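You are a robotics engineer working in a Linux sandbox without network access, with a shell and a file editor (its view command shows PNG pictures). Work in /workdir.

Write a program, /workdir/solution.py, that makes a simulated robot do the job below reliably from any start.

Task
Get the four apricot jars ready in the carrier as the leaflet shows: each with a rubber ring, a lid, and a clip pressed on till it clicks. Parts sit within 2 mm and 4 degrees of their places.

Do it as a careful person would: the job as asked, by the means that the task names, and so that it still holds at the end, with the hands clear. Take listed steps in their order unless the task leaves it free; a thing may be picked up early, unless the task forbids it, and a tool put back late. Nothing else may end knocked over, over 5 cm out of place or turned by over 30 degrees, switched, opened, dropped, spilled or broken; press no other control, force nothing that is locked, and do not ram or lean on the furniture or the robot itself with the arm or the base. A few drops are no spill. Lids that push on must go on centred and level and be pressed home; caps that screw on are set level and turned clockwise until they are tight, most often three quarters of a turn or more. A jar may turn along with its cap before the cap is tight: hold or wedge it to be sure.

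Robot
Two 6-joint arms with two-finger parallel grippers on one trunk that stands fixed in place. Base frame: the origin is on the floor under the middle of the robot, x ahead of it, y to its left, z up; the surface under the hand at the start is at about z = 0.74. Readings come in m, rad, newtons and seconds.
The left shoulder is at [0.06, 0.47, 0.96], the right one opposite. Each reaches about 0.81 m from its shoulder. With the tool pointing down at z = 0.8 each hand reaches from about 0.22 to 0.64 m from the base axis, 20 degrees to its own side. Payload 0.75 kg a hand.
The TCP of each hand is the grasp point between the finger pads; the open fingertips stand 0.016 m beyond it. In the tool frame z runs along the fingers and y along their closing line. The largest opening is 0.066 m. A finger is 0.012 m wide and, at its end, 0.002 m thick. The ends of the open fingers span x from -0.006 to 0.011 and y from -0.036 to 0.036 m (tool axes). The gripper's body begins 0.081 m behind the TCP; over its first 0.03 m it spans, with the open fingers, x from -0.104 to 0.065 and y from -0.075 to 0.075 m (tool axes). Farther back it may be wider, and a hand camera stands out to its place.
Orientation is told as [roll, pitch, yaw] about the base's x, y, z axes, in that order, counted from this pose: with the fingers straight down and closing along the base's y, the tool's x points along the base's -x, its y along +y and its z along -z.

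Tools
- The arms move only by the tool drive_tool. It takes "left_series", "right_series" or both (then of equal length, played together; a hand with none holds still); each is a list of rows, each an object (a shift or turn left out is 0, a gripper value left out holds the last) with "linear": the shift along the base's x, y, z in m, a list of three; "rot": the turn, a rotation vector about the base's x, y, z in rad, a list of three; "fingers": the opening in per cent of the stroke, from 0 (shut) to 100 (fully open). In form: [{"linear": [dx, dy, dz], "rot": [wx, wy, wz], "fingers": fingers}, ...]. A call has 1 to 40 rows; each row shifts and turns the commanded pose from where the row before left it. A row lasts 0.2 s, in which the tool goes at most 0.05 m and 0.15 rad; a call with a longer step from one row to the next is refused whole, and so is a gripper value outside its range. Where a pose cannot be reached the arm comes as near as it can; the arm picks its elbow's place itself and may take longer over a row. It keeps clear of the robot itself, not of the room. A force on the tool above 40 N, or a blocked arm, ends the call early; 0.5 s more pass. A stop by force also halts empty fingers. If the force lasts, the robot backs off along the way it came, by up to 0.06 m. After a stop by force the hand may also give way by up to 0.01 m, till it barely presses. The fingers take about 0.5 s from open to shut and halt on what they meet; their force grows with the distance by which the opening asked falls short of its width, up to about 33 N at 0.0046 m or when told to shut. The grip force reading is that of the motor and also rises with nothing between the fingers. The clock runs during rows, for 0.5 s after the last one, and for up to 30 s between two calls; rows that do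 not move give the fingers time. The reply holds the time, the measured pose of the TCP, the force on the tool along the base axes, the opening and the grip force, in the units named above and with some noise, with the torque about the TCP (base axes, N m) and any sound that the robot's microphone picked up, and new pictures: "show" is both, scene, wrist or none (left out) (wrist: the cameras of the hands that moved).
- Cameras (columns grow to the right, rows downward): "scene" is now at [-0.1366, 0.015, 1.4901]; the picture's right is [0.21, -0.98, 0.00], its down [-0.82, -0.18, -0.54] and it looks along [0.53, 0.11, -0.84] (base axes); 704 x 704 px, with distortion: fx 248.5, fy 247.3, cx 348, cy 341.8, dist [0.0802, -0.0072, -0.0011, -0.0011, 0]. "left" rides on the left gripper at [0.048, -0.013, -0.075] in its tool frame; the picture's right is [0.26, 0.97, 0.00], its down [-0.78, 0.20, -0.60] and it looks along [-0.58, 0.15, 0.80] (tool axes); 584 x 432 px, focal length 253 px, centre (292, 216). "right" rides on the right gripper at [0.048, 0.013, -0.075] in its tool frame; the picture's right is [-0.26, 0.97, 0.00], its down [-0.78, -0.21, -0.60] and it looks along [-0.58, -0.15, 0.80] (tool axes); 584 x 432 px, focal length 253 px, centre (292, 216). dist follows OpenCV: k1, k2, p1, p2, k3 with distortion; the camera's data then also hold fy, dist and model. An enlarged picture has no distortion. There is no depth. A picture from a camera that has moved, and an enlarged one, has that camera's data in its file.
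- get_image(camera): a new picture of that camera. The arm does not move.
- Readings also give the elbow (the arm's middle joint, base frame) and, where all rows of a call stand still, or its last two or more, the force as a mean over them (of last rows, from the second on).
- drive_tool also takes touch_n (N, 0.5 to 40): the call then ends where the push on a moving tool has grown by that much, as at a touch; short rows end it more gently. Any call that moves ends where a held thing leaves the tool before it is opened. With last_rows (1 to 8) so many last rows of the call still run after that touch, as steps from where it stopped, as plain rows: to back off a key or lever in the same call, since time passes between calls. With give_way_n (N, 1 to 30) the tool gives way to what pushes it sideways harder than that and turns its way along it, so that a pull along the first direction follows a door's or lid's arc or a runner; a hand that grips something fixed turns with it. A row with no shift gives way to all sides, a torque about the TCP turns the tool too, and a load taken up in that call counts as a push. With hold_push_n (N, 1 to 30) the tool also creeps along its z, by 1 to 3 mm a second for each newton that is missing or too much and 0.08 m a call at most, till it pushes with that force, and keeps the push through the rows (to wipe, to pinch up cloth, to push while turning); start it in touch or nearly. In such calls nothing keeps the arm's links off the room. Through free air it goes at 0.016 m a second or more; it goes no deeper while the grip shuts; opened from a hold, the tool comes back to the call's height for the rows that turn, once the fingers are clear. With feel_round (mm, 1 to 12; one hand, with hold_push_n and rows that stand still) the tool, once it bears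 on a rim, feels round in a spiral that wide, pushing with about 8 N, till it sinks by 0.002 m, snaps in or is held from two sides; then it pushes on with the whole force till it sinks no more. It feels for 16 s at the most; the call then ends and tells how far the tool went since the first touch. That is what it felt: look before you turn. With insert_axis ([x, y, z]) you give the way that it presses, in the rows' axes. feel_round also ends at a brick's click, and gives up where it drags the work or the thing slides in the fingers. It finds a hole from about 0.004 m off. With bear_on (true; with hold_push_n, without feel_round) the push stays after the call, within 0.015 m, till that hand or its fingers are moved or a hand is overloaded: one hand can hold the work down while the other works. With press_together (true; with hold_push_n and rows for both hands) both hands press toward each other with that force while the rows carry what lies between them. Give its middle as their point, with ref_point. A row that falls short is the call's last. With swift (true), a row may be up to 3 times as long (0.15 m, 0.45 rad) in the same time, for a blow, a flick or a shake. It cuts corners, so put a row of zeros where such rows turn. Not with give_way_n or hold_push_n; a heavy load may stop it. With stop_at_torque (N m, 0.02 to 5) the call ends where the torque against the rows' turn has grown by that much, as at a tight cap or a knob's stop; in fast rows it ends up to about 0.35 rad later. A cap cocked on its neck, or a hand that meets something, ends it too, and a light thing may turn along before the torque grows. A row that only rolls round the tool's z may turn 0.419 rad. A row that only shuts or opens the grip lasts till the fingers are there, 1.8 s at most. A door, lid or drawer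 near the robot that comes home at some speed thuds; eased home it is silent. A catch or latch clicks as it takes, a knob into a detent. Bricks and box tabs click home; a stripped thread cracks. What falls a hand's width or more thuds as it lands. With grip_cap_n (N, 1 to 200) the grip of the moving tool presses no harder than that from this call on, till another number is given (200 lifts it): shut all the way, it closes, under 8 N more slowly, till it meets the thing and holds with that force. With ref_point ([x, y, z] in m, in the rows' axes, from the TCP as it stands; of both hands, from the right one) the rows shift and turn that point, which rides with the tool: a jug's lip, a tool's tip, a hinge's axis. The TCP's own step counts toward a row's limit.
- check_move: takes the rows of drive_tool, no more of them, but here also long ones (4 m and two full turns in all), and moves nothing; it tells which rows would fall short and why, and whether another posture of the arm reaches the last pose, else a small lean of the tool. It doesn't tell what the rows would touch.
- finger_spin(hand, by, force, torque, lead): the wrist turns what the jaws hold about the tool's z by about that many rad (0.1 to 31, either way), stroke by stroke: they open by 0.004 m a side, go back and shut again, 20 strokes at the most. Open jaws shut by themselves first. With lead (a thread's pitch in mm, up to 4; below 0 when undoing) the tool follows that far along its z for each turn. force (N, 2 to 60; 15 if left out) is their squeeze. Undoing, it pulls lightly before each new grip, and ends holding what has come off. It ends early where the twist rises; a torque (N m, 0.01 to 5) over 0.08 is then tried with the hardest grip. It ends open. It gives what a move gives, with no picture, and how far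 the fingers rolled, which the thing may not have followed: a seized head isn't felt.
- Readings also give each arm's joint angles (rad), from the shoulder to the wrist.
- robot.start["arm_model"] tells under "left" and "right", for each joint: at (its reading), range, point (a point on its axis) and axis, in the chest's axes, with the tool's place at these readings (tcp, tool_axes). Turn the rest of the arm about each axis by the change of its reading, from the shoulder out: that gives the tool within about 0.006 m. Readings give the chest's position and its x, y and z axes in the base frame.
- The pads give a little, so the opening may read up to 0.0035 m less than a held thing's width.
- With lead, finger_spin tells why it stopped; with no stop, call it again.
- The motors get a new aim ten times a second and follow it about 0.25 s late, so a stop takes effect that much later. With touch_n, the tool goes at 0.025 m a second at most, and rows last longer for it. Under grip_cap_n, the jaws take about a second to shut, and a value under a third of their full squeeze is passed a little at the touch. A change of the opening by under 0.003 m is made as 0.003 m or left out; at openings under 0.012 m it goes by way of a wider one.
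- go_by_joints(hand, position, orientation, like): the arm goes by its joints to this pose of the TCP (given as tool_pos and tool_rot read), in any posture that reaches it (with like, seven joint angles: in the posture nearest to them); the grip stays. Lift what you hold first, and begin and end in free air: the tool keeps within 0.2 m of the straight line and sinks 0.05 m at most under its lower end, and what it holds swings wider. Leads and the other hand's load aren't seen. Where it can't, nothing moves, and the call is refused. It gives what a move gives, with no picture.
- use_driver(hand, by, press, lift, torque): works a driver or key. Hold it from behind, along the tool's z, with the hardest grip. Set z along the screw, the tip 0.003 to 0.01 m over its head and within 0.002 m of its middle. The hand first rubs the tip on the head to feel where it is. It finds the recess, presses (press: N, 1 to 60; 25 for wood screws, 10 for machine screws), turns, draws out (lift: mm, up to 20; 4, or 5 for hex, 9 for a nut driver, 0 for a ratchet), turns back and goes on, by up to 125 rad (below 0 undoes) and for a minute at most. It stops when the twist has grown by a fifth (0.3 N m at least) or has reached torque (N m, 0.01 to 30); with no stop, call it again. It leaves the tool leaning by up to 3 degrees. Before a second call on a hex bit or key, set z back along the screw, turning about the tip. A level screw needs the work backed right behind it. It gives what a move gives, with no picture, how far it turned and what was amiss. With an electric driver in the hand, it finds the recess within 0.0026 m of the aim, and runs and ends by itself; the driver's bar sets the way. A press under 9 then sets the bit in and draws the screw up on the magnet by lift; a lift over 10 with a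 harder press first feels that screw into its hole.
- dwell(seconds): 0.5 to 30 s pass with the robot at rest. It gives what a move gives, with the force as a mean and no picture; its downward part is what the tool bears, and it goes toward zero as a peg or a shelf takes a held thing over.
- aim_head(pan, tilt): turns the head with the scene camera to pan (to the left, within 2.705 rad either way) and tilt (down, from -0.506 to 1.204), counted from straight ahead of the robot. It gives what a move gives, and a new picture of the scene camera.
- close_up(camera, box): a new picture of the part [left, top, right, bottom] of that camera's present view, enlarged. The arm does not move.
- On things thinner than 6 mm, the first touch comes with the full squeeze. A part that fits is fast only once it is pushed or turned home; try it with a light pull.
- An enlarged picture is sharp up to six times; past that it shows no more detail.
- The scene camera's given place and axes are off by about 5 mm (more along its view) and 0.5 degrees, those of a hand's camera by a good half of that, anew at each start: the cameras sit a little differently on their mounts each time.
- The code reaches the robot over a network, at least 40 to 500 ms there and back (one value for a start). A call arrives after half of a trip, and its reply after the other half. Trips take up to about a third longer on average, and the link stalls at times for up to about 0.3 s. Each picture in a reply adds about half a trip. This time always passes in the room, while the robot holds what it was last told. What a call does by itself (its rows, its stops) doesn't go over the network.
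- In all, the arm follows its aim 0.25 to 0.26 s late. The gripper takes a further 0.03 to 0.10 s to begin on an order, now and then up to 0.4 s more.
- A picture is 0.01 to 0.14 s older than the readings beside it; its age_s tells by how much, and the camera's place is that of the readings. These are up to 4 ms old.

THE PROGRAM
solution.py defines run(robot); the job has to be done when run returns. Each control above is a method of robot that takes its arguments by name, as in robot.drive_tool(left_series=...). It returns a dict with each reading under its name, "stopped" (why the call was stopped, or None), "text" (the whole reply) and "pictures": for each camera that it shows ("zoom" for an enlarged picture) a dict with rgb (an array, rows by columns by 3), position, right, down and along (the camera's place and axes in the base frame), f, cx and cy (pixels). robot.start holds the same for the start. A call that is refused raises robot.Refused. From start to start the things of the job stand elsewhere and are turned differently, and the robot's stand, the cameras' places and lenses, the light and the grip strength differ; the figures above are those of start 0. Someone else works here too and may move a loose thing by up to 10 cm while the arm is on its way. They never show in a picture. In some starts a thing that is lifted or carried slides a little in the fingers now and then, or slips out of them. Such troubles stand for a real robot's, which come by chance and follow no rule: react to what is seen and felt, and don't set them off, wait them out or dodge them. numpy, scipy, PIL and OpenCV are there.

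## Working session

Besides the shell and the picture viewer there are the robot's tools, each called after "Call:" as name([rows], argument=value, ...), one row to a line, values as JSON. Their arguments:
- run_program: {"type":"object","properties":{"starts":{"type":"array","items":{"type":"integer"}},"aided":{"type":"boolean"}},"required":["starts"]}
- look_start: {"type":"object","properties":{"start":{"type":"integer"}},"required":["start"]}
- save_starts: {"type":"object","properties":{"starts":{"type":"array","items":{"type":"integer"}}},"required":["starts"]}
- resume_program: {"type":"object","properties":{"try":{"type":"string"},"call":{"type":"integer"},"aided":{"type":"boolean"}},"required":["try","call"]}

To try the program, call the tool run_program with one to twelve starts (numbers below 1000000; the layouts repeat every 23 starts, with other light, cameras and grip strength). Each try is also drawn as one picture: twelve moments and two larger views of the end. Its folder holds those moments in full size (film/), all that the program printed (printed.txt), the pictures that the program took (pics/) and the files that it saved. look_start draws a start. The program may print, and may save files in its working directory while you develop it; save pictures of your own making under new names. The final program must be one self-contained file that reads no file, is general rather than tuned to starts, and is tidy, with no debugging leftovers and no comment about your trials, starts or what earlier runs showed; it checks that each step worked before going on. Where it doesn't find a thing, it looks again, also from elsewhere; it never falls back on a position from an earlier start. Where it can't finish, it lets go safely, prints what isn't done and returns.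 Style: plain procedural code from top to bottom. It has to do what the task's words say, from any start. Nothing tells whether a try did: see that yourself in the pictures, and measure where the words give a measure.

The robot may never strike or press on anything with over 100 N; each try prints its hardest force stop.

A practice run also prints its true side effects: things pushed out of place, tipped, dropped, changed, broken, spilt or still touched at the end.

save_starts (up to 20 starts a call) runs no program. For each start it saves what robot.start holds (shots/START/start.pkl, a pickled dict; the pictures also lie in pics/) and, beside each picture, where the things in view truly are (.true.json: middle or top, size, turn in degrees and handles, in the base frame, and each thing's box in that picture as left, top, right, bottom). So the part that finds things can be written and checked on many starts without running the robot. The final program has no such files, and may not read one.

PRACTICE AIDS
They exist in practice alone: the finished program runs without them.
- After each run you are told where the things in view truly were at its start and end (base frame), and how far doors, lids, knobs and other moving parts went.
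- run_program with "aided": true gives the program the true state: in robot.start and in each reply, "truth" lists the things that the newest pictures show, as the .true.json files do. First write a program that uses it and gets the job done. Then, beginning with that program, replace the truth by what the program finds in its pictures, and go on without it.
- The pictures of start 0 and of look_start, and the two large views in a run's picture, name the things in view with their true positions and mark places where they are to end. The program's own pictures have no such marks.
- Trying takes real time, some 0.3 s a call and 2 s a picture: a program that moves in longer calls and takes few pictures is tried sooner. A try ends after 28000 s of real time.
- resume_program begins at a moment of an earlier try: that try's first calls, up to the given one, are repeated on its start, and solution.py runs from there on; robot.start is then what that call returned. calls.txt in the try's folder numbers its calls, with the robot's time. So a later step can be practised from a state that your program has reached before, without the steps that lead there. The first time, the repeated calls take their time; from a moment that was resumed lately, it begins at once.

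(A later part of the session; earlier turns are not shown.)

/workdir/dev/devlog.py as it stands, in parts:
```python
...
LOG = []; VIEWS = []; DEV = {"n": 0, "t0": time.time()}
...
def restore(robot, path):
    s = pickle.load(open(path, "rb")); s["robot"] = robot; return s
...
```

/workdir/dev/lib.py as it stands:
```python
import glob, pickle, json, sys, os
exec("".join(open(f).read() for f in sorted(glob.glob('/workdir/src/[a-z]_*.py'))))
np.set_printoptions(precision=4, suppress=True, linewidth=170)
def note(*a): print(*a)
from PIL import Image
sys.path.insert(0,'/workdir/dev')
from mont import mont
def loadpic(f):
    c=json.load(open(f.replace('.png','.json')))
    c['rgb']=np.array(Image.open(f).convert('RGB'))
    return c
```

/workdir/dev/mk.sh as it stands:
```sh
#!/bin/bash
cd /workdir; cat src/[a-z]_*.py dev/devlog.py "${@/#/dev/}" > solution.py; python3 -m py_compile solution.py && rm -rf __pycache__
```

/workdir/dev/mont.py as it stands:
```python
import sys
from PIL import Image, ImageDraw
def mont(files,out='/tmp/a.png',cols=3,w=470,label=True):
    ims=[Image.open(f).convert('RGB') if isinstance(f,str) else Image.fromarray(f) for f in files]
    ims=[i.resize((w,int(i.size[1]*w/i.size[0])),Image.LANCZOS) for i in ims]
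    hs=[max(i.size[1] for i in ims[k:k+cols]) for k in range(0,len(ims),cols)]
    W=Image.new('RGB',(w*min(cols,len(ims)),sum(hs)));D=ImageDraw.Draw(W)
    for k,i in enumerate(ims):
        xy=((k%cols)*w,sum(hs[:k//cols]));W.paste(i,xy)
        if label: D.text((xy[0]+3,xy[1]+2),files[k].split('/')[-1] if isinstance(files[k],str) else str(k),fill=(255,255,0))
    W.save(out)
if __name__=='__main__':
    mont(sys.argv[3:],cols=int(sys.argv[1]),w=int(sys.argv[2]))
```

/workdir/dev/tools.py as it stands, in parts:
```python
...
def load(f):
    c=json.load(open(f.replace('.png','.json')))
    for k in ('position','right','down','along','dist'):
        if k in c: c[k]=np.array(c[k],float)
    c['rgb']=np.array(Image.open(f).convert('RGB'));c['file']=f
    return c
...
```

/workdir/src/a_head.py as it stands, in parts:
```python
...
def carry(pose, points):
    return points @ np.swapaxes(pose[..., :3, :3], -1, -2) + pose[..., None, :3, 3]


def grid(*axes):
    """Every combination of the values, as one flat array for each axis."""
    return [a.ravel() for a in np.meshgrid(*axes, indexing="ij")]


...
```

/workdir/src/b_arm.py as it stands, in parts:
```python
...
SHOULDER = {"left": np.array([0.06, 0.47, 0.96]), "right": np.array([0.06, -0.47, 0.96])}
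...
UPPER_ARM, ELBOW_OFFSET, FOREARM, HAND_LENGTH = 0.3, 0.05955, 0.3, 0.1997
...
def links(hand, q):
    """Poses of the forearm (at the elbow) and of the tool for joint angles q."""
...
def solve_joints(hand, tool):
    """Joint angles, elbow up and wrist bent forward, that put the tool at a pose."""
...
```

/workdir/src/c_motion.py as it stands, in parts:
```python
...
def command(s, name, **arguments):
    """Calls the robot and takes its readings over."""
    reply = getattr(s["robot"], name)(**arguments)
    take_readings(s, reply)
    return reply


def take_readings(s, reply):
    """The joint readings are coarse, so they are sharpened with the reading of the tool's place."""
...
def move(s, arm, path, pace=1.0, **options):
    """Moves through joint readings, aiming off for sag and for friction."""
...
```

View /tmp/a.png

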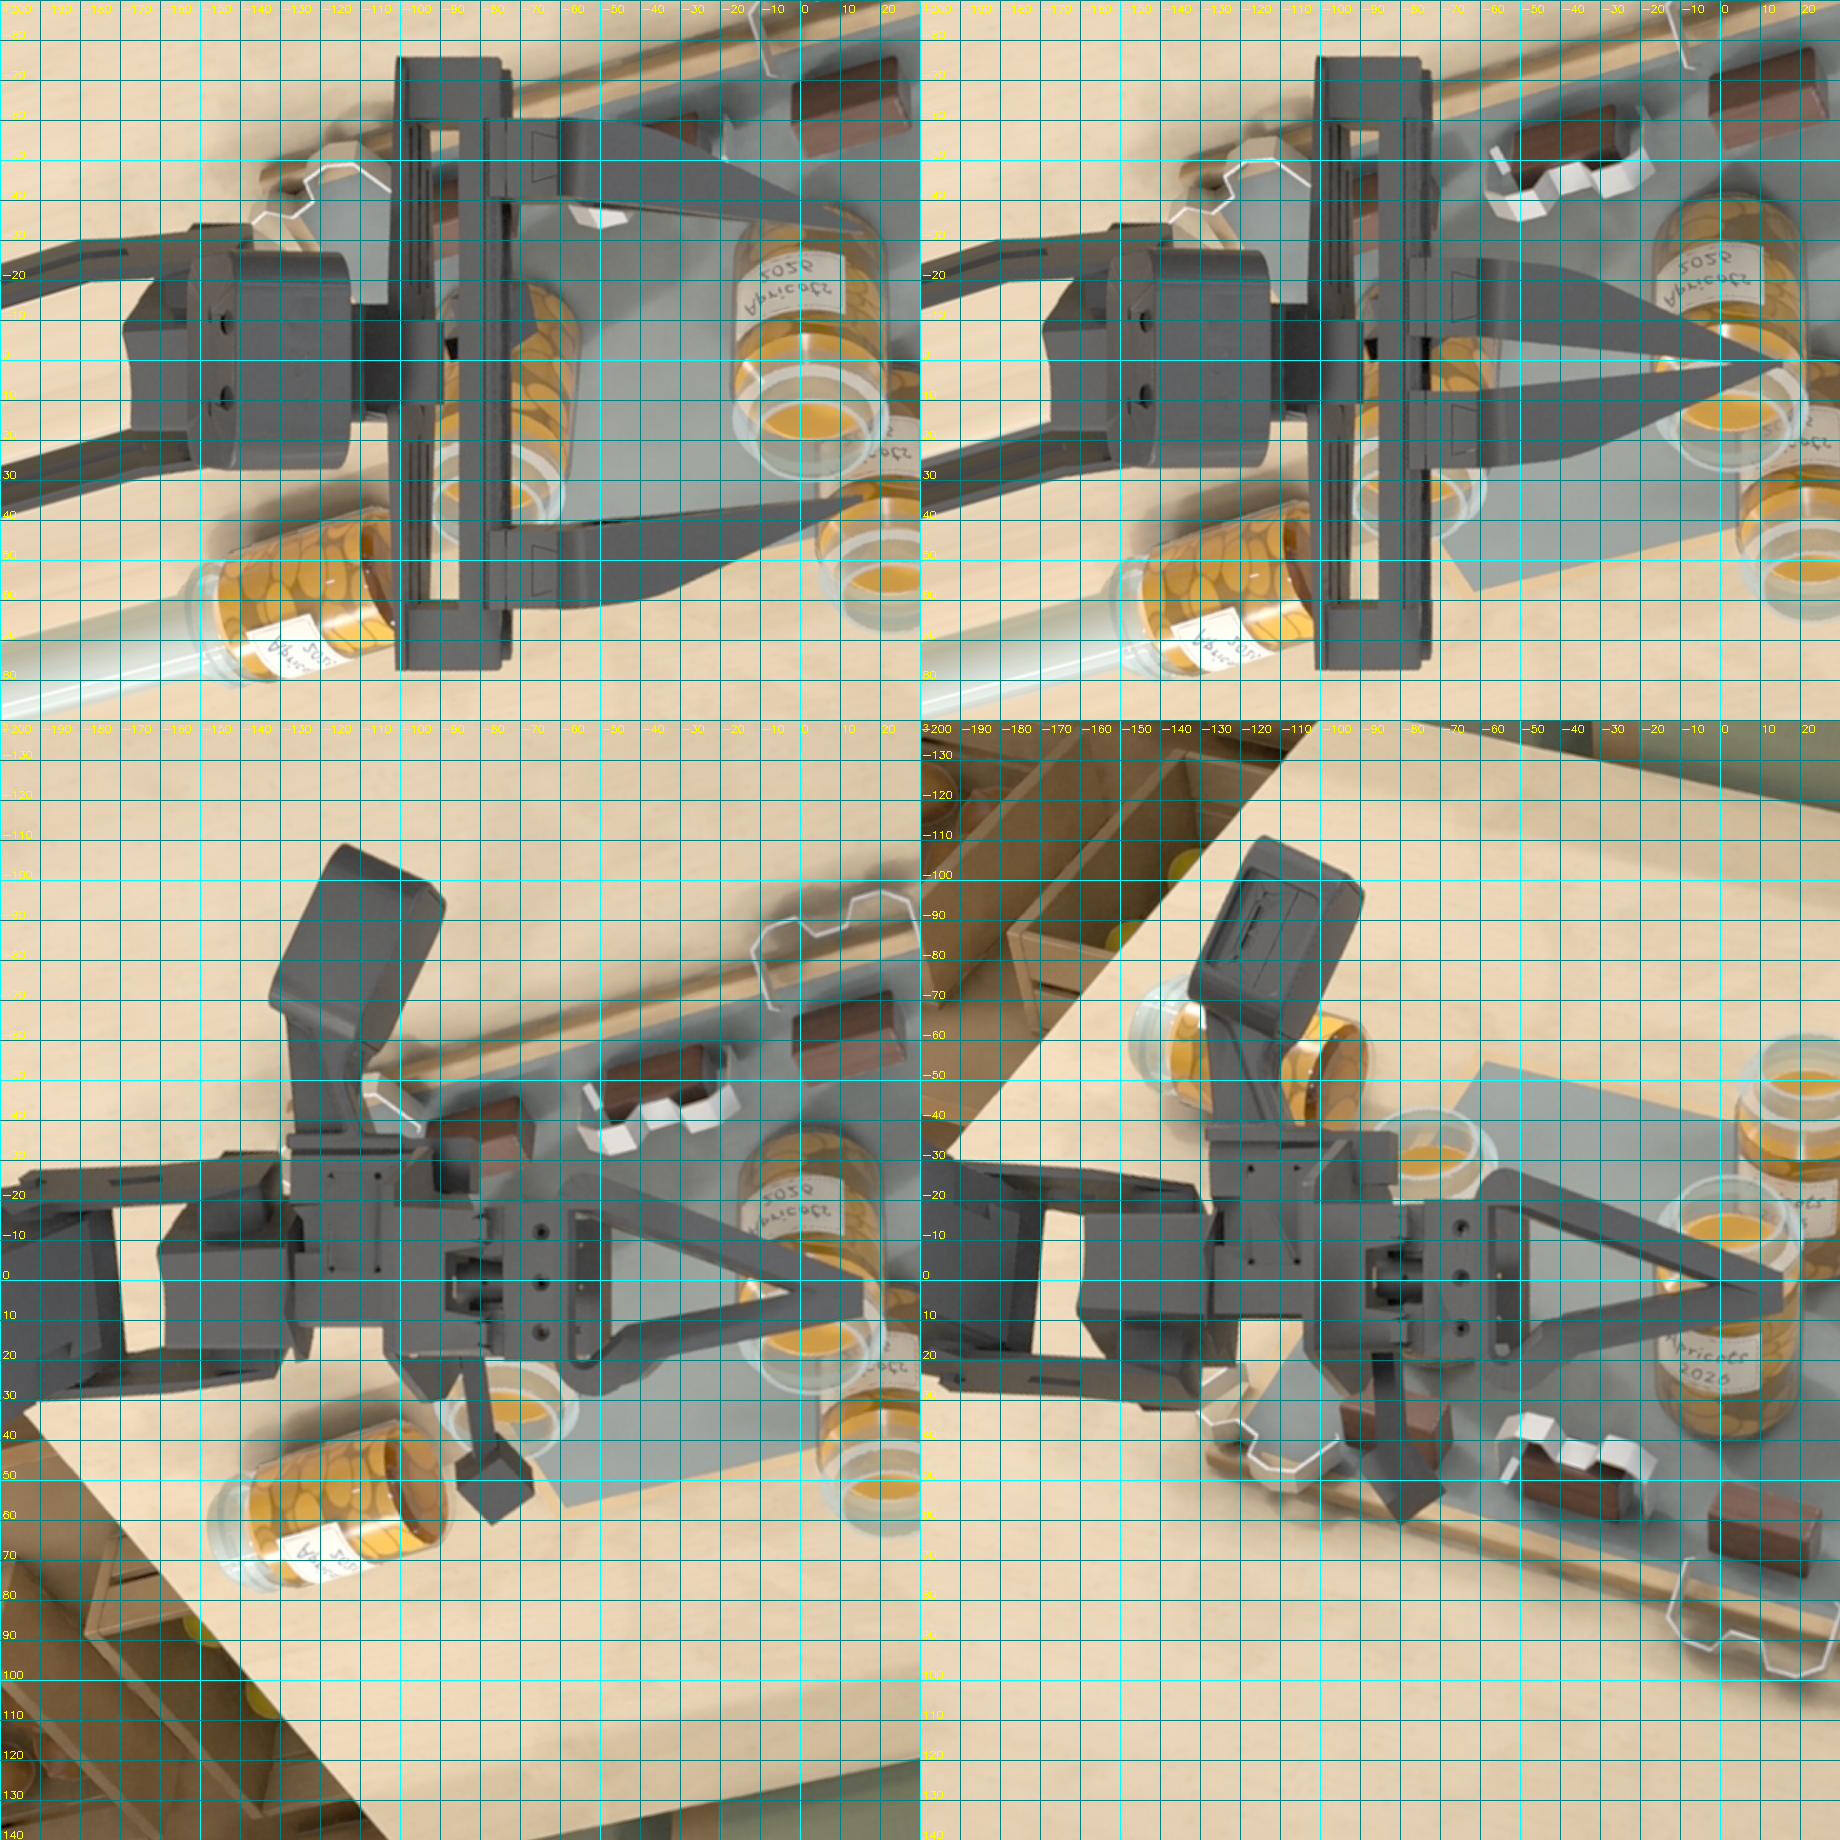

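Call:
resume_program(try="011_start0", call=67, aided=true)

```text
start 0: the program ran to its end; ended at 180 s after 65 calls; force stops 0; side effects: none; picture: runs/013_start0/film.png
truly, at the start (base frame, m): jar carrier middle [0.54, 0.025, 0.764], turned -90.0 degrees; apricot jar middle [0.615, 0.225, 0.798], turned -90.0 degrees; rubber ring middle [0.645, -0.14, 0.761], turned -90.0 degrees; tin lid middle [0.694, -0.31, 0.752], turned 29.0 degrees; apricot jar middle [0.622, 0.484, 0.768], turned -4.0 degrees; rubber ring middle [0.645, -0.215, 0.761], turned -90.0 degrees; tin lid middle [0.573, -0.305, 0.754], turned -90.0 degrees; apricot jar middle [0.525, 0.225, 0.798], turned -90.0 degrees; rubber ring middle [0.573, -0.14, 0.761], turned -90.0 degrees; tin lid middle [0.497, -0.305, 0.754], turned -90.0 degrees; apricot jar middle [0.521, 0.347, 0.798], turned -167.0 degrees; rubber ring middle [0.573, -0.215, 0.761], turned -90.0 degrees; tin lid middle [0.497, -0.225, 0.754], turned -90.0 degrees; spring clip middle [0.42, 0.176, 0.753], turned -91.0 degrees; spring clip middle [0.455, 0.26, 0.767], turned -90.0 degrees; spring clip middle [0.439, 0.385, 0.755], turned -113.0 degrees
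truly, at the end (base frame, m): jar carrier middle [0.54, 0.025, 0.764], turned -90.0 degrees; apricot jar middle [0.615, 0.225, 0.798], turned -90.0 degrees; rubber ring middle [0.645, -0.14, 0.761], turned -90.0 degrees; tin lid middle [0.694, -0.31, 0.752], turned 29.0 degrees; apricot jar middle [0.622, 0.484, 0.768], turned -4.0 degrees; rubber ring middle [0.645, -0.215, 0.761], turned -90.0 degrees; tin lid middle [0.573, -0.305, 0.754], turned -90.0 degrees; apricot jar middle [0.525, 0.225, 0.798], turned -90.0 degrees; rubber ring middle [0.573, -0.14, 0.761], turned -90.0 degrees; tin lid middle [0.497, -0.305, 0.754], turned -90.0 degrees; apricot jar middle [0.521, 0.347, 0.798], turned -167.0 degrees; rubber ring middle [0.573, -0.215, 0.761], turned -90.0 degrees; tin lid middle [0.497, -0.225, 0.754], turned -90.0 degrees; spring clip middle [0.42, 0.176, 0.753], turned -91.0 degrees; spring clip middle [0.455, 0.26, 0.767], turned -90.0 degrees; spring clip middle [0.439, 0.385, 0.755], turned -113.0 degrees
83  3.47 10.64] [ -2.1 -15.    1.2] 160.0
rad 3.5 [  7.8 -13.8  -9.5  -6.3   6.7   9.3] [ 2.55  3.63 11.08] [ -2.  -16.6   1.5] 160.8
rad 4.0 [  7.8 -11.3 -12.9  -6.3   7.7   9.3] [ 3.14  3.66 10.76] [ -2.  -16.5   1.5] 161.6
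rad 4.5 [  8.2 -10.7 -14.7  -6.2   9.6   9.3] [ 3.27  3.93 10.9 ] [ -1.9 -15.8   1.9] 162.4
rad 5.0 [  8.1  -6.5 -23.2  -6.5  13.8   9.3] [ 4.61  3.78 11.2 ] [ -2.2 -16.    1.8] 163.2
rad 5.5 [  8.5  -6.  -23.2  -6.4  13.6   9.3] [ 4.59  4.05 10.93] [ -2.1 -15.6   2.2] 164.0
rad 6.0 [  8.7  -0.7 -30.5  -6.3  16.4   9.3] [ 5.75  4.19 10.25] [ -2.  -14.9   2.3] 164.8
rad 6.5 [  8.9  -0.3 -31.6  -6.2  16.8  11.3] [ 5.97  4.31 10.36] [ -1.1 -15.1   0.7] 165.5
rad 7.0 [  8.6   1.2 -36.4  -6.3  20.4  11.3] [ 6.54  4.1  10.94] [ -1.2 -14.8   0.4] 166.3
rad 7.5 [  8.7   1.5 -37.2  -6.3  20.4  11.3] [ 6.75  4.15 11.06] [ -1.2 -15.3   0.4] 167.1
rad 8.0 [  9.1   4.5 -40.5  -6.2  21.   11.3] [ 7.36  4.45 10.45] [ -1.1 -15.1   0.9] 167.9
down 2.0 [  8.9   7.8 -41.4  -6.3  20.6  11.3] [7.43 4.32 8.82] [ -1.1 -13.    0.7] 168.7
down 4.0 [  9.3  10.  -42.6  -6.1  20.8  11.3] [7.59 4.58 7.98] [ -1.  -11.9   1.1] 169.4
down 6.0 [  9.1  11.6 -42.6  -6.2  11.9  11.3] [9.04 4.46 7.75] [ -1.1 -19.1   0.9] 170.2
down 8.0 [  9.   12.5 -42.5  -6.2   5.3  11.3] [10.14  4.38  7.77] [ -1.1 -24.7   0.8] 171.0
down 10.0 [  9.1  14.9 -42.2  -6.2   1.4  11.3] [10.57  4.47  6.59] [ -1.  -25.9   0.9] 171.8
down 12.0 [  8.9  15.6 -37.6  -7.3  -4.6  13.3] [10.32  4.25  4.99] [ -1.1 -26.6  -0.6] 172.6
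down 14.0 [  9.4  20.5 -37.5  -7.1  -7.7  13.3] [10.49  4.57  2.35] [ -1.  -24.9  -0.1] 173.4
down 16.0 [  9.1  21.7 -33.2  -7.2 -15.   13.3] [10.45  4.42  0.62] [ -1.  -26.5  -0.3] 174.2
down 18.0 [  8.8  23.4 -30.   -7.3 -19.3  13.3] [10.18  4.23 -1.16] [ -1.1 -26.   -0.6] 174.9
down 20.0 [  9.2  26.7 -28.5  -7.2 -24.7  14.3] [10.46  4.47 -3.21] [ -0.5 -26.6  -1.1] 175.7
down 22.0 [  9.3  28.4 -24.7  -9.2 -30.1  14.3] [10.2   4.31 -5.17] [ -2.3 -26.5  -0.2] 176.5
down 24.0 [  9.2  32.7 -24.5  -9.2 -33.   14.3] [10.27  4.24 -7.55] [ -2.4 -24.9  -0.3] 177.3
down 26.0 [  9.4  36.  -23.   -9.2 -39.5  14.3] [10.69  4.39 -9.52] [ -2.3 -26.5  -0. ] 178.1
down 28.0 [  9.2  37.4 -19.2  -9.2 -43.8  16.3] [ 10.25   4.28 -11.37] [ -1.4 -25.6  -1.9] 178.9
down 30.0 [  9.2  41.  -18.9  -9.2 -47.9  16.3] [ 10.56   4.31 -13.26] [ -1.4 -25.8  -1.9] 179.7
down 32.0 [  9.2  44.5 -18.1  -9.2 -53.4  16.3] [ 10.98   4.34 -15.15] [ -1.4 -27.1  -1.8] 180.5
calls 65 pictures 0 real 43 s cpu 0 s
```

```bash
cd /workdir; head -42 runs/013_start0/printed.txt
```

```text
[-0.7315  0.626   1.3078 -0.0376  0.7631  0.2647]
arrive [ -4.5 -12.8   4.6  -0.1   7.2   0.3] [-1.64 -2.67  5.25] [ 0.  -1.1 -4.7] 127.9
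centre [ -1.1 -13.3   4.7  -0.2   1.4   0.3] [-0.56 -0.69  6.02] [-0.2 -7.3 -1.3] 128.9
zero [ -1.1 -13.3   4.7  -0.2   1.4   0.3] [-0.56 -0.69  6.02] [-0.2 -7.3 -1.3] 129.7
zero [ -1.1 -13.3   4.7  -0.2   1.4   0.3] [-0.56 -0.69  6.02] [-0.2 -7.3 -1.3] 130.5
zero [ -1.  -13.4   4.8  -0.2   1.5   0.3] [-0.6  -0.63  6.01] [-0.1 -7.2 -1.2] 131.2
zero [ -0.9 -13.5   4.6  -0.2   1.4   0.3] [-0.54 -0.57  6.11] [-0.1 -7.4 -1.1] 132.0
zero [ -0.9 -13.9   5.5  -0.2   0.7   0.3] [-0.65 -0.57  6.1 ] [-0.1 -7.6 -1.1] 132.8
zero [ -0.9 -13.9   5.5  -0.2   0.7   0.3] [-0.65 -0.57  6.1 ] [-0.1 -7.6 -1.1] 133.6
zero [ -0.8 -14.1   5.6  -0.2   0.9   0.3] [-0.68 -0.5   6.19] [-0.1 -7.6 -1. ] 134.4
zero [ -0.5 -14.1   5.6  -0.6   0.9   0.3] [-0.68 -0.41  6.19] [-0.5 -7.6 -0.6] 135.2
zero [ -0.5 -14.6   6.4  -0.6  -0.    0.3] [-0.71 -0.41  6.26] [-0.5 -8.2 -0.6] 136.0
zero [ -0.5 -14.6   6.4  -0.6  -0.    0.3] [-0.71 -0.41  6.26] [-0.5 -8.2 -0.6] 136.8
fing [ -0.4 -14.7   6.3  -0.6  -0.1   0.3] [-0.64 -0.35  6.36] [-0.5 -8.5 -0.5] 137.9
fing [ -0.3 -14.8   6.4  -0.5   0.    0.3] [-0.69 -0.28  6.36] [-0.4 -8.4 -0.4] 139.1
fing [ -0.3 -14.9   6.4  -0.5   0.    0.3] [-0.68 -0.28  6.45] [-0.4 -8.5 -0.4] 140.3
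fing [ -0.3 -14.9   6.4  -0.5   0.    0.3] [-0.68 -0.28  6.45] [-0.4 -8.5 -0.4] 141.5
fing [ -0.3 -15.1   6.3  -0.5   0.1   0.3] [-0.67 -0.28  6.54] [-0.4 -8.7 -0.4] 142.7
tan 0.3 [ -0.1 -15.1   6.3  -0.5   0.1   0.3] [-0.66 -0.15  6.54] [-0.4 -8.7 -0.2] 143.5
tan 0.6 [ -0.3 -14.8   6.4  -0.5   0.    0.3] [-0.69 -0.28  6.36] [-0.4 -8.4 -0.4] 144.2
tan 0.9 [ -0.3 -14.8   6.4  -0.5   0.    0.3] [-0.69 -0.28  6.36] [-0.4 -8.4 -0.4] 145.0
tan 1.2 [  0.4 -14.8   6.2  -0.4  -0.1   0.3] [-0.61  0.17  6.46] [-0.3 -8.7  0.3] 145.8
tan 1.5 [  0.5 -15.    6.   -0.3  -0.2   0.3] [-0.54  0.23  6.65] [-0.3 -9.2  0.4] 146.6
tan 1.8 [  0.8 -15.4   5.8  -0.3  -0.2   0.3] [-0.45  0.42  6.93] [-0.2 -9.7  0.6] 147.4
tan 2.1 [  0.8 -15.1   4.9  -0.3   0.5   0.3] [-0.34  0.42  7.03] [-0.2 -9.7  0.6] 148.2
tan 2.4 [  3.3 -14.9   4.6  -2.4   0.2   2.3] [-0.2   1.56  7.05] [ -1.3 -10.1   2. ] 149.0
tan 2.7 [  3.4 -14.8   4.5  -2.4   0.1   2.3] [-0.15  1.62  7.05] [ -1.3 -10.2   2.1] 149.8
tan 3.0 [  3.4 -14.9   4.5  -2.4   0.1   2.3] [-0.14  1.62  7.15] [ -1.3 -10.4   2.1] 150.6
tan 3.3 [  3.4 -14.9   4.5  -2.4   0.1   4.3] [-0.14  1.62  7.15] [ -0.5 -10.4   0.3] 151.4
tan 3.6 [  3.5 -15.    4.3  -2.3   0.    4.3] [-0.08  1.68  7.24] [ -0.4 -10.7   0.4] 152.1
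tan 3.9 [  6.  -15.2   4.5  -4.2   0.2   7.3] [-0.12  2.92  7.33] [ -0.9 -10.6   0.9] 152.9
tan 4.2 [  6.5 -15.3   4.4  -4.6   0.2   7.3] [-0.11  3.14  7.42] [ -1.2 -10.7   1.5] 153.7
tan 4.5 [  6.5 -15.5   4.4  -4.6   0.2   7.3] [-0.1   3.14  7.51] [ -1.2 -10.9   1.5] 154.5
tan 4.8 [  6.6 -15.4   4.3  -4.6   0.1   7.3] [-0.05  3.2   7.52] [ -1.2 -11.    1.6] 155.3
rad 0.5 [  7.1 -15.2   3.6  -6.4   1.3   9.3] [-0.09  3.25  7.52] [ -2.1 -10.3   1. ] 156.1
rad 1.0 [  7.4 -15.4   3.5  -6.4   1.2   9.3] [-0.02  3.44  7.71] [ -2.  -10.7   1.2] 156.9
rad 1.5 [  7.6 -15.2   1.3  -6.3   3.1   9.3] [0.24 3.56 8.22] [ -2.  -10.8   1.4] 157.7
rad 2.0 [  7.6 -15.   -0.4  -6.3   3.2   9.3] [0.69 3.54 8.73] [ -2.  -12.2   1.4] 158.4
rad 2.5 [  7.6 -15.4  -3.6  -6.3   5.2   9.3] [ 1.27  3.51 10.  ] [ -2.  -13.9   1.3] 159.3
rad 3.0 [  7.5 -14.9  -6.5  -6.4   6.4   9.3] [ 1.83  3.47 10.64] [ -2.1 -15.    1.2] 160.0
rad 3.5 [  7.8 -13.8  -9.5  -6.3   6.7   9.3] [ 2.55  3.63 11.08] [ -2.  -16.6   1.5] 160.8
rad 4.0 [  7.8 -11.3 -12.9  -6.3   7.7   9.3] [ 3.14  3.66 10.76] [ -2.  -16.5   1.5] 161.6
```

```bash
cd /workdir; cat > /tmp/s3.py <<'EOF'
exec(open('/workdir/dev/lib.py').read())
L=pickle.load(open('/workdir/runs/012_start0/log.pkl','rb'))
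L=[d for d in L if d['call']=='drive_tool'][5:-1]
A=np.array([d['aim']['left'] for d in L]); Q=np.array([d['q']['left'] for d in L])
T=links('left',A)[1]
def resid(A2):
    # hysteresis-free fit: q = a + c + b*dir
    out=[]
    for j in range(6):
        d=np.sign(np.diff(A2[:,j],prepend=A2[0,j]))
        M=np.c_[np.ones(len(d)),d]; y=Q[:,j]-A2[:,j]
        out.append((y-M@np.linalg.lstsq(M,y,rcond=None)[0]).std()*1000)
    return np.round(out,2)
print(resid(A))
best=[]
for ox,oy,oz in zip(*grid(*[np.arange(0,1,0.1)]*3)):
    T2=T.copy(); T2[:,:3,3]=np.round(T[:,:3,3]+np.array([ox,oy,oz])/1000,3)-np.array([ox,oy,oz])/1000
    r=resid(solve_joints('left',T2)); best.append((r[0]+r[2]/10+r[4]/10,ox,oy,oz,r))
best.sort(key=lambda x:x[0])
for b in best[:6]: print(b)
L0=pickle.load(open('/workdir/runs/011_start0/log.pkl','rb')); print(L0[0]['kw'])
ox,oy,oz=best[0][1:4]
T2=T.copy(); T2[:,:3,3]=np.round(T[:,:3,3]+np.array([ox,oy,oz])/1000,3)-np.array([ox,oy,oz])/1000
A2=solve_joints('left',T2)
for k in range(0,40): print(np.round((A2[k]-A2[0])*1000,1), np.round((Q[k]-A2[k])*1000,1))
EOF
python3 /tmp/s3.py
```

```text
[ 1.16  5.76 10.51  2.29  7.85  2.54]
(np.float64(3.0120000000000005), np.float64(0.9), np.float64(0.7000000000000001), np.float64(0.4), array([ 1.2 ,  8.04, 10.64,  2.32,  7.48,  2.61]))
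(np.float64(3.013), np.float64(0.8), np.float64(0.7000000000000001), np.float64(0.4), array([ 1.2 ,  8.02, 10.65,  2.32,  7.48,  2.6 ]))
(np.float64(3.029), np.float64(0.8), np.float64(0.8), np.float64(0.9), array([ 1.26,  7.8 , 10.45,  2.31,  7.24,  2.63]))
(np.float64(3.029), np.float64(0.9), np.float64(0.8), np.float64(0.9), array([ 1.26,  7.82, 10.45,  2.31,  7.24,  2.64]))
(np.float64(3.0380000000000003), np.float64(0.8), np.float64(0.8), np.float64(0.4), array([ 1.26,  8.75, 10.26,  2.31,  7.52,  2.64]))
(np.float64(3.039), np.float64(0.9), np.float64(0.8), np.float64(0.4), array([ 1.26,  8.77, 10.26,  2.31,  7.53,  2.64]))
{'hand': 'left', 'position': [0.34231521337486925, 0.08259487378563495, 1.03180345615718], 'orientation': [-0.013401491822041683, -0.009870281107516199, -0.005973326834327948], 'like': [0.9410384313074884, 0.42053972860408373, 0.0, 1.0771025101481986, 1.5979550804167193e-05, 1.6273066068157611, 0.935]}
[0. 0. 0. 0. 0. 0.] [  0.7  31.6 -29.2   0.6  26.6  -3.4]
[ 2.4  8.7 -9.4  3.4  9.7  2.1] [-1.5 24.6  3.2 -2.7  1.2 -3.5]
[ 5.2  0.9 16.1  6.3  0.9  5.3] [-3.4 33.7 -0.7  1.   5.9 -3.7]
[ 9.   3.8 18.   9.   5.2  9.1] [ -1.   31.1 -12.7  -1.3  12.2  -2.5]
[11.4 11.4 14.2 12.3 10.4 11.5] [-3.6 23.9 -3.6 -0.6  2.2 -0.9]
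[15.3 14.8 15.1 14.9 15.1 15.3] [-2.1 20.1  2.7 -1.1  4.9 -1.7]
[16.7 16.2 20.  18.6 17.8 16.7] [-1.3 18.9 -2.2 -4.8  7.2  0.9]
[20.6 18.7 26.  21.2 18.3 20.6] [ -4.   21.9 -13.4   2.4  15.1  -3. ]
[24.4 22.9 25.5 23.8 23.6 24.5] [-2.4 18.3  1.2 -0.1  4.1  0.1]
[25.9 25.  29.2 27.5 26.8 25.8] [ 0.5 20.9  6.4 -4.  -2.7  3.8]
[29.7 28.5 33.4 30.1 28.1 29.8] [-0.6 18.  -5.2 -6.4  3.5  1.8]
[25.9 25.  29.2 27.5 26.8 25.8] [  3.   30.  -27.2  -1.8  26.7   5.8]
[24.4 22.9 25.5 23.8 23.6 24.5] [  1.3  32.2 -19.7   2.1  18.3   3.1]
[20.6 18.7 26.  21.2 18.3 20.6] [  3.9  35.5 -31.5   2.3  29.2   4. ]
[16.7 16.2 20.  18.6 17.8 16.7] [  3.4  38.5 -30.8   2.1  27.    3.9]
[15.3 14.8 15.1 14.9 15.1 15.3] [  2.2  39.5 -27.1   1.7  29.    2.3]
[11.4 11.4 14.2 12.3 10.4 11.5] [  3.3  43.4 -15.8  -0.6  15.6   2.1]
[ 9.   3.8 18.   9.   5.2  9.1] [ 1.5 45.  -2.5  2.6  2.9  1.5]
[ 5.2  0.9 16.1  6.3  0.9  5.3] [ 1.6 45.1 -4.5  5.   6.6  0.3]
[ 2.4  8.7 -9.4  3.4  9.7  2.1] [ 1.8 35.4  4.1  4.4  2.4 -0.5]
[0. 0. 0. 0. 0. 0.] [ 1.9 42.6 -3.3  4.4 11.9 -3.4]
[ -3.8   0.  -10.6  -2.5   1.6  -4. ] [  2.2  42.3 -13.2   2.1  16.1   0.6]
[-6.2 -8.2 -2.1 -5.9 -7.7 -6.1] [ 2.9 42.2 -0.4  3.5  3.   0.7]
[-10.   -9.6  -6.5  -8.5 -10.9 -10. ] [  4.   39.3 -29.6   4.2  30.6  -0.4]
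[-12.4 -15.1  -6.4 -11.8 -14.5 -12.3] [  3.1  46.4 -15.4   0.7  13.9   1.9]
[-16.2 -15.9 -11.9 -14.4 -17.2 -16.1] [ 0.9 44.6 -5.7  3.  13.4  1.7]
[-18.6 -20.8 -12.9 -17.8 -20.3 -18.5] [ 3.  47.7 -7.   1.3 12.2  3. ]
[-20.9 -25.4 -14.5 -21.1 -23.1 -20.8] [  2.4  51.2 -11.9   0.6  15.9   1.4]
[-24.7 -25.2 -21.8 -23.7 -25.1 -24.7] [  2.7  49.9 -16.7   0.4  19.3   0.3]
[-27.1 -29.1 -24.6 -27.  -27.3 -27.1] [  1.3  48.7 -13.4   3.5  13.3  -2.3]
[-30.8 -28.2 -33.2 -29.5 -28.7 -31. ] [  0.1  45.9 -11.6   6.   14.9  -4.4]
[-27.1 -29.1 -24.6 -27.  -27.3 -27.1] [ -2.4  41.4 -10.2   3.5  14.3  -6.3]
[-24.7 -25.2 -21.8 -23.7 -25.1 -24.7] [-2.  38.2  2.9  0.4  6.  -1.7]
[-20.9 -25.4 -14.5 -21.1 -23.1 -20.8] [ -3.4  36.2 -23.3   0.4  20.1  -3.6]
[-18.6 -20.8 -12.9 -17.8 -20.3 -18.5] [-2.3 33.4 -9.4 -0.8  9.9  1. ]
[-16.2 -15.9 -11.9 -14.4 -17.2 -16.1] [-0.3 29.4 12.1 -2.  -2.1  1.7]
[-12.4 -15.1  -6.4 -11.8 -14.5 -12.3] [-0.2 27.9 -6.6 -2.9  9.3  1.9]
[-10.   -9.6  -6.5  -8.5 -10.9 -10. ] [-0.4 23.5 -2.  -2.9  2.6  2.6]
[-6.2 -8.2 -2.1 -5.9 -7.7 -6.1] [ -1.5  20.7 -11.3  -1.3  13.1   2.7]
[ -3.8   0.  -10.6  -2.5   1.6  -4. ] [-0.9 16.1  0.2 -2.   8.5  2.6]
```

```bash
cd /workdir; cat > dev/x2.py <<'EOF'
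def experiment(robot):
    s = restore(robot, "/workdir/runs/011_start0/state_67.pkl")
    take_readings(s, robot.start)
    arm = s["left"]
    q0 = np.array([0, 0.75, 0.5, 0.0, 1.2, 0.0]); T0 = links("left", q0)[1]; print(T0[:3, 3])
    move(s, arm, [q0], fingers=0.066, rest=5)
    def show(tag):
        q = arm["q"]; w = carry(links("left", q)[1], np.array([[0, 0, -HAND_LENGTH]]))[0] - SHOULDER["left"]
        print(tag, np.round((q - q0) * 1000, 1), "span %.2f" % (np.linalg.norm(w) * 1000), LOG[-1]["left_wrist_force"])
    show("arrive")
    for k in range(26):
        command(s, "drive_tool", left_series=[{"linear": [-0.0002, 0, 0]}]); show("x %.1f" % (0.2 * k + 0.2))
    for k in range(26):
        command(s, "drive_tool", left_series=[{"linear": [0, 0.0002, 0]}]); show("y %.1f" % (0.2 * k + 0.2))
    for k in range(30):
        command(s, "drive_tool", left_series=[{"rot": [0, -0.001, 0]}]); show("ry %.1f" % (k + 1))
    for k in range(12):
        command(s, "drive_tool", left_series=[{"linear": [0.003, 0, 0]}, {"linear": [-0.003, 0, 0]}]); show("back")
EOF
bash dev/mk.sh x2.py
```

```text
(no output)
```

Call:
resume_program(try="011_start0", call=67, aided=true)

```text
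start 0: the program ran to its end; ended at 204 s after 95 calls; force stops 0; side effects: none; picture: runs/014_start0/film.png
truly, at the start (base frame, m): jar carrier middle [0.54, 0.025, 0.764], turned -90.0 degrees; apricot jar middle [0.615, 0.225, 0.798], turned -90.0 degrees; rubber ring middle [0.645, -0.14, 0.761], turned -90.0 degrees; tin lid middle [0.694, -0.31, 0.752], turned 29.0 degrees; apricot jar middle [0.622, 0.484, 0.768], turned -4.0 degrees; rubber ring middle [0.645, -0.215, 0.761], turned -90.0 degrees; tin lid middle [0.573, -0.305, 0.754], turned -90.0 degrees; apricot jar middle [0.525, 0.225, 0.798], turned -90.0 degrees; rubber ring middle [0.573, -0.14, 0.761], turned -90.0 degrees; tin lid middle [0.497, -0.305, 0.754], turned -90.0 degrees; apricot jar middle [0.521, 0.347, 0.798], turned -167.0 degrees; rubber ring middle [0.573, -0.215, 0.761], turned -90.0 degrees; tin lid middle [0.497, -0.225, 0.754], turned -90.0 degrees; spring clip middle [0.42, 0.176, 0.753], turned -91.0 degrees; spring clip middle [0.455, 0.26, 0.767], turned -90.0 degrees; spring clip middle [0.439, 0.385, 0.755], turned -113.0 degrees
truly, at the end (base frame, m): jar carrier middle [0.54, 0.025, 0.764], turned -90.0 degrees; apricot jar middle [0.615, 0.225, 0.798], turned -90.0 degrees; rubber ring middle [0.645, -0.14, 0.761], turned -90.0 degrees; tin lid middle [0.694, -0.31, 0.752], turned 29.0 degrees; apricot jar middle [0.622, 0.484, 0.768], turned -4.0 degrees; rubber ring middle [0.645, -0.215, 0.761], turned -90.0 degrees; tin lid middle [0.573, -0.305, 0.754], turned -90.0 degrees; apricot jar middle [0.525, 0.225, 0.798], turned -90.0 degrees; rubber ring middle [0.573, -0.14, 0.761], turned -90.0 degrees; tin lid middle [0.497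, -0.305, 0.754], turned -90.0 degrees; apricot jar middle [0.521, 0.347, 0.798], turned -167.0 degrees; rubber ring middle [0.573, -0.215, 0.761], turned -90.0 degrees; tin lid middle [0.497, -0.225, 0.754], turned -90.0 degrees; spring clip middle [0.42, 0.176, 0.753], turned -91.0 degrees; spring clip middle [0.455, 0.26, 0.767], turned -90.0 degrees; spring clip middle [0.439, 0.385, 0.755], turned -113.0 degrees
[  5.1 -51.1 122.6  -7.  -73.9  10. ] span 592.12 [16.1, 0.9, 5.4]
ry 12.0 [  5.1 -51.7 123.3  -7.  -73.8  12. ] span 592.08 [16.6, -0.5, 4.6]
ry 13.0 [  5.2 -52.6 124.5  -6.9 -74.2  10. ] span 592.00 [11.0, -0.7, 3.0]
ry 14.0 [  5.2 -52.8 124.4  -6.9 -74.3  12. ] span 592.01 [11.5, -1.0, 2.5]
ry 15.0 [  5.6 -52.8 124.6  -8.8 -75.1  12. ] span 591.99 [10.1, 0.1, 1.9]
ry 16.0 [  5.6 -53.  124.5  -8.8 -75.1  12. ] span 592.00 [10.0, 0.1, 2.4]
ry 17.0 [  5.7 -53.4 124.5  -8.8 -75.   12. ] span 592.00 [10.0, 0.0, 2.2]
ry 18.0 [  5.7 -53.5 124.4  -8.8 -75.   12. ] span 592.01 [8.9, -0.4, 1.7]
ry 19.0 [  5.7 -54.5 134.5  -8.8 -90.9  12. ] span 591.35 [15.5, 0.1, 4.9]
ry 20.0 [  5.7 -54.8 134.9  -8.8 -92.2  12. ] span 591.32 [16.5, 0.0, 5.1]
ry 21.0 [  5.7 -55.  135.   -8.8 -92.   12. ] span 591.32 [15.4, -0.5, 4.6]
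ry 22.0 [  5.7 -56.3 136.8  -8.8 -92.6  12. ] span 591.19 [14.9, 0.2, 3.7]
ry 23.0 [  5.8 -56.8 137.   -8.8 -92.2  12. ] span 591.18 [13.6, 0.3, 4.0]
ry 24.0 [  6.  -57.  137.   -8.7 -92.   12. ] span 591.18 [13.8, -0.1, 2.9]
ry 25.0 [  6.  -57.3 137.   -8.7 -91.8  12. ] span 591.18 [12.8, 0.5, 3.2]
ry 26.0 [  6.  -57.8 137.6  -8.7 -92.   12. ] span 591.15 [13.6, -0.1, 4.0]
ry 27.0 [   5.9  -70.   165.4   -9.8 -114.    12. ] span 589.24 [15.9, 0.4, 3.7]
ry 28.0 [   6.2  -70.7  166.8  -10.2 -114.4   12. ] span 589.14 [15.4, 0.6, 4.2]
ry 29.0 [   6.2  -70.9  166.8  -10.2 -114.2   12. ] span 589.14 [13.4, -0.3, 3.4]
ry 30.0 [   6.2  -71.6  167.3  -10.2 -114.4   12. ] span 589.11 [9.9, 0.8, 1.9]
back [   6.2  -72.5  157.8  -10.2 -109.4   12. ] span 589.77 [14.0, 0.3, 4.4]
back [   6.3  -72.9  153.6  -10.2 -107.5   12. ] span 590.06 [12.1, 0.5, 4.6]
back [   6.4  -72.7  162.9  -10.2 -113.3   12. ] span 589.42 [14.3, -0.7, 4.0]
back [   6.3  -72.9  159.6  -10.2 -111.5   12. ] span 589.65 [13.6, 0.3, 4.4]
back [   6.4  -74.2  159.8  -10.2 -111.6   12. ] span 589.63 [12.1, 0.5, 4.6]
back [   6.4  -73.7  154.6  -10.2 -109.    12. ] span 590.00 [13.0, -0.2, 4.1]
back [   6.3  -74.8  153.8  -10.2 -109.3   12. ] span 590.05 [11.9, 0.8, 4.0]
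back [   6.4  -74.8  153.8  -10.2 -109.3   12. ] span 590.05 [11.4, 0.8, 3.3]
back [   6.3  -74.8  157.8  -10.2 -109.4   12. ] span 589.77 [12.2, 0.0, 5.0]
back [   6.6  -74.9  164.9  -10.1 -114.2   12. ] span 589.28 [13.8, -0.4, 4.0]
back [   6.6  -75.4  163.   -10.1 -113.3   12. ] span 589.41 [13.3, -0.5, 3.5]
back [   6.7  -75.3  161.   -10.1 -111.4   12. ] span 589.55 [12.6, 0.0, 3.7]
calls 95 pictures 0 real 52 s cpu 1 s
```

```bash
cd /workdir; head -66 runs/014_start0/printed.txt
```

```text
[0.7201 0.47   1.0797]
arrive [ -4.4  -0.4 -22.1   2.2  14.4   0. ] span 599.84 [-2.2, -0.4, -0.5]
x 0.2 [ -4.4  -0.1 -22.4   2.2  14.5   0. ] span 599.86 [-3.3, -1.2, 0.1]
x 0.4 [ -4.4   0.  -22.3   2.2  14.6   0. ] span 599.85 [-1.7, 0.0, -0.2]
x 0.6 [ -4.4   0.3 -22.3   2.2  14.4   0. ] span 599.85 [-1.5, -0.4, 0.1]
x 0.8 [ -4.8   0.7 -13.    2.    7.5   0. ] span 599.45 [6.7, -0.5, 3.4]
x 1.0 [ -4.7   0.9 -12.9   2.1   7.6   0. ] span 599.44 [8.6, -0.5, 4.3]
x 1.2 [ -4.7   1.  -12.8   2.1   7.6   0. ] span 599.44 [7.3, -0.8, 3.6]
x 1.4 [ -4.7   0.5 -11.4   2.1   7.1   0. ] span 599.38 [6.3, -0.3, 3.9]
x 1.6 [ -4.2   0.9 -10.5   1.7   6.1   0. ] span 599.34 [9.4, -0.7, 4.4]
x 1.8 [-4.2  1.1 -7.3  1.7  4.3  0. ] span 599.20 [8.9, -0.2, 4.0]
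x 2.0 [-4.2  0.5 -5.9  1.7  3.8  0. ] span 599.14 [8.2, -0.2, 3.4]
x 2.2 [-4.3  1.3  9.5  1.6 -3.2  0. ] span 598.43 [14.5, -1.0, 3.7]
x 2.4 [-4.3  0.8 10.1  1.6 -3.4  0. ] span 598.39 [12.8, -0.6, 4.1]
x 2.6 [-4.2  0.6 10.2  1.7 -3.2  0. ] span 598.39 [12.8, 0.1, 4.1]
x 2.8 [-4.2  0.3 10.8  1.7 -3.4  0. ] span 598.36 [12.3, -1.1, 3.6]
x 3.0 [-4.2  0.1 10.9  1.7 -3.2  0. ] span 598.36 [11.7, -0.3, 3.4]
x 3.2 [ -3.9  -3.1  31.3   1.7 -13.8   0. ] span 597.36 [15.9, 0.0, 4.3]
x 3.4 [ -3.8  -6.3  37.6   1.8 -17.4   0. ] span 597.04 [16.3, -0.3, 3.8]
x 3.6 [ -3.8  -6.4  37.5   1.8 -17.4   0. ] span 597.04 [15.0, -0.3, 3.9]
x 3.8 [ -3.8  -6.6  37.5   1.8 -17.2   0. ] span 597.04 [15.7, 0.3, 4.2]
x 4.0 [ -3.9 -10.3  43.8   1.7 -19.3   0. ] span 596.71 [17.5, 0.3, 4.9]
x 4.2 [ -3.8 -10.7  44.3   1.8 -20.4   2. ] span 596.69 [16.4, 0.4, 5.3]
x 4.4 [ -3.8 -11.4  45.    1.8 -20.3   2. ] span 596.65 [15.2, -0.6, 4.0]
x 4.6 [ -3.8 -13.7  49.4   1.8 -22.3   2. ] span 596.42 [16.7, -0.3, 4.9]
x 4.8 [ -3.8 -13.9  49.7   1.8 -21.9   2. ] span 596.40 [15.8, 0.1, 4.6]
x 5.0 [ -3.8 -17.   54.9   1.8 -24.1   2. ] span 596.12 [16.6, 0.4, 3.9]
x 5.2 [ -3.8 -18.3  56.8   1.8 -24.6   2. ] span 596.02 [16.5, 0.1, 4.2]
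y 0.2 [ -3.8 -18.6  56.8   1.8 -24.4   2. ] span 596.02 [15.2, 0.4, 4.0]
y 0.4 [ -3.3 -23.6  68.3  -0.1 -32.1   2. ] span 595.38 [16.8, -0.5, 4.4]
y 0.6 [ -3.3 -23.9  68.3  -0.1 -31.9   2. ] span 595.38 [16.1, 0.6, 3.6]
y 0.8 [ -3.3 -24.2  68.7  -0.1 -32.3   2. ] span 595.37 [15.5, -0.1, 4.7]
y 1.0 [ -3.3 -24.9  69.1  -0.1 -32.5   2. ] span 595.34 [15.8, -0.3, 4.3]
y 1.2 [ -2.8 -26.   70.9   0.1 -32.2   2. ] span 595.24 [13.9, -0.6, 3.3]
y 1.4 [ -2.  -26.3  70.9   0.  -32.    3. ] span 595.24 [4.6, 0.1, -0.1]
y 1.6 [ -2.1 -26.7  70.4  -0.  -32.9   3. ] span 595.27 [5.2, -0.1, -0.1]
y 1.8 [ -2.1 -27.   70.2  -0.  -33.    3. ] span 595.28 [4.0, -0.8, -0.5]
y 2.0 [ -2.2 -27.5  70.5  -0.1 -32.3   3. ] span 595.26 [4.5, -0.3, 0.2]
y 2.2 [ -0.6 -27.7  70.4  -1.6 -32.4   5. ] span 595.27 [7.6, -0.3, 0.9]
y 2.4 [ -0.6 -28.   70.4  -1.6 -32.2   5. ] span 595.27 [5.3, 0.0, 0.8]
y 2.6 [ -0.6 -28.7  70.8  -1.6 -32.4   5. ] span 595.25 [6.3, -0.2, 0.3]
y 2.8 [ -0.6 -28.8  70.7  -2.2 -32.5   5. ] span 595.25 [6.3, 0.0, 0.5]
y 3.0 [ -0.  -29.1  70.8  -2.  -32.3   5. ] span 595.25 [9.9, -0.2, 2.0]
y 3.2 [  1.  -29.5  70.7  -2.3 -32.1   7. ] span 595.25 [7.7, 0.1, 0.8]
y 3.4 [  1.  -29.8  70.7  -2.3 -32.    7. ] span 595.25 [7.7, -0.5, 1.8]
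y 3.6 [  1.8 -30.5  64.1  -3.1 -27.1   7. ] span 595.62 [-5.4, -1.0, -2.7]
y 3.8 [  1.9 -30.8  63.9  -3.  -27.2   7. ] span 595.63 [-5.9, 0.2, -3.9]
y 4.0 [  1.9 -31.1  63.5  -3.  -27.6   7. ] span 595.65 [-5.3, -0.4, -4.2]
y 4.2 [  1.9 -30.7  61.4  -3.  -25.9   7. ] span 595.77 [-5.3, -0.4, -3.8]
y 4.4 [  2.6 -30.5  61.6  -3.1 -27.8   9. ] span 595.76 [9.1, -0.3, 2.7]
y 4.6 [  2.6 -30.6  61.5  -3.1 -27.8   9. ] span 595.76 [9.1, -1.0, 3.3]
y 4.8 [  2.7 -30.7  61.6  -3.1 -27.6   9. ] span 595.76 [7.8, -0.2, 3.9]
y 5.0 [  3.1 -30.8  61.5  -3.  -27.7   9. ] span 595.76 [0.4, -0.4, 0.7]
y 5.2 [  3.2 -30.9  61.5  -2.9 -27.7   9. ] span 595.76 [1.1, 1.0, -0.5]
ry 1.0 [  3.2 -31.   61.4  -2.9 -27.7   9. ] span 595.77 [1.0, -0.3, -0.2]
ry 2.0 [  3.4 -31.3  61.8  -2.9 -27.    9. ] span 595.74 [1.2, 0.0, -0.8]
ry 3.0 [  5.  -31.2  80.9  -7.  -44.9  10. ] span 594.66 [16.3, -0.5, 4.0]
ry 4.0 [  5.1 -31.3  80.9  -7.  -45.   10. ] span 594.67 [15.8, 0.2, 5.5]
ry 5.0 [  5.1 -32.   81.6  -7.  -44.9  10. ] span 594.63 [14.7, 0.5, 4.4]
ry 6.0 [  5.1 -32.8  82.9  -7.  -45.3  10. ] span 594.55 [14.8, 0.0, 3.6]
ry 7.0 [  5.3 -33.   82.7  -6.9 -45.3  10. ] span 594.56 [13.6, 0.2, 3.9]
ry 8.0 [  5.4 -33.2  82.9  -6.9 -46.   10. ] span 594.55 [12.5, -0.8, 3.5]
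ry 9.0 [  5.4 -33.5  83.2  -6.9 -46.1  10. ] span 594.53 [13.2, 0.2, 2.9]
ry 10.0 [  5.5 -33.8  83.2  -6.9 -45.9  10. ] span 594.54 [11.6, 0.0, 4.0]
ry 11.0 [  5.1 -51.1 122.6  -7.  -73.9  10. ] span 592.12 [16.1, 0.9, 5.4]
ry 12.0 [  5.1 -51.7 123.3  -7.  -73.8  12. ] span 592.08 [16.6, -0.5, 4.6]
```

```bash
cd /workdir; cat > dev/x2.py <<'EOF'
def experiment(robot):
    s = restore(robot, "/workdir/runs/011_start0/state_67.pkl")
    take_readings(s, robot.start)
    arm = s["left"]
    q0 = np.array([0, 0.75, 0.5, 0.0, 1.2, 0.0]); T0 = links("left", q0)[1]; print(T0[:3, 3])
    move(s, arm, [q0], fingers=0.066, rest=5)
    def show(tag):
        q = arm["q"]; w = carry(links("left", q)[1], np.array([[0, 0, -HAND_LENGTH]]))[0] - SHOULDER["left"]
        print(tag, np.round((q - q0) * 1000, 1), "span %.2f" % (np.linalg.norm(w) * 1000), LOG[-1]["left_wrist_force"])
    show("arrive")
    z = links("left", arm["aim"])[1][:3, 2]
    w = [{"rot": (z * 0.02).tolist()}, {"rot": (z * -0.02).tolist()}]
    for k in range(22):
        command(s, "drive_tool", left_series=[{"linear": [-0.0002, 0, 0]}] + w); show("x %.1f" % (0.2 * k + 0.2))
    for k in range(22):
        command(s, "drive_tool", left_series=[{"linear": [0, 0.0002, 0]}] + w); show("y %.1f" % (0.2 * k + 0.2))
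    for k in range(12):
        command(s, "drive_tool", left_series=[{"linear": [0.003, 0, 0]}, {"linear": [-0.003, 0, 0]}] + w); show("back")
EOF
bash dev/mk.sh x2.py
```

```text
(no output)
```

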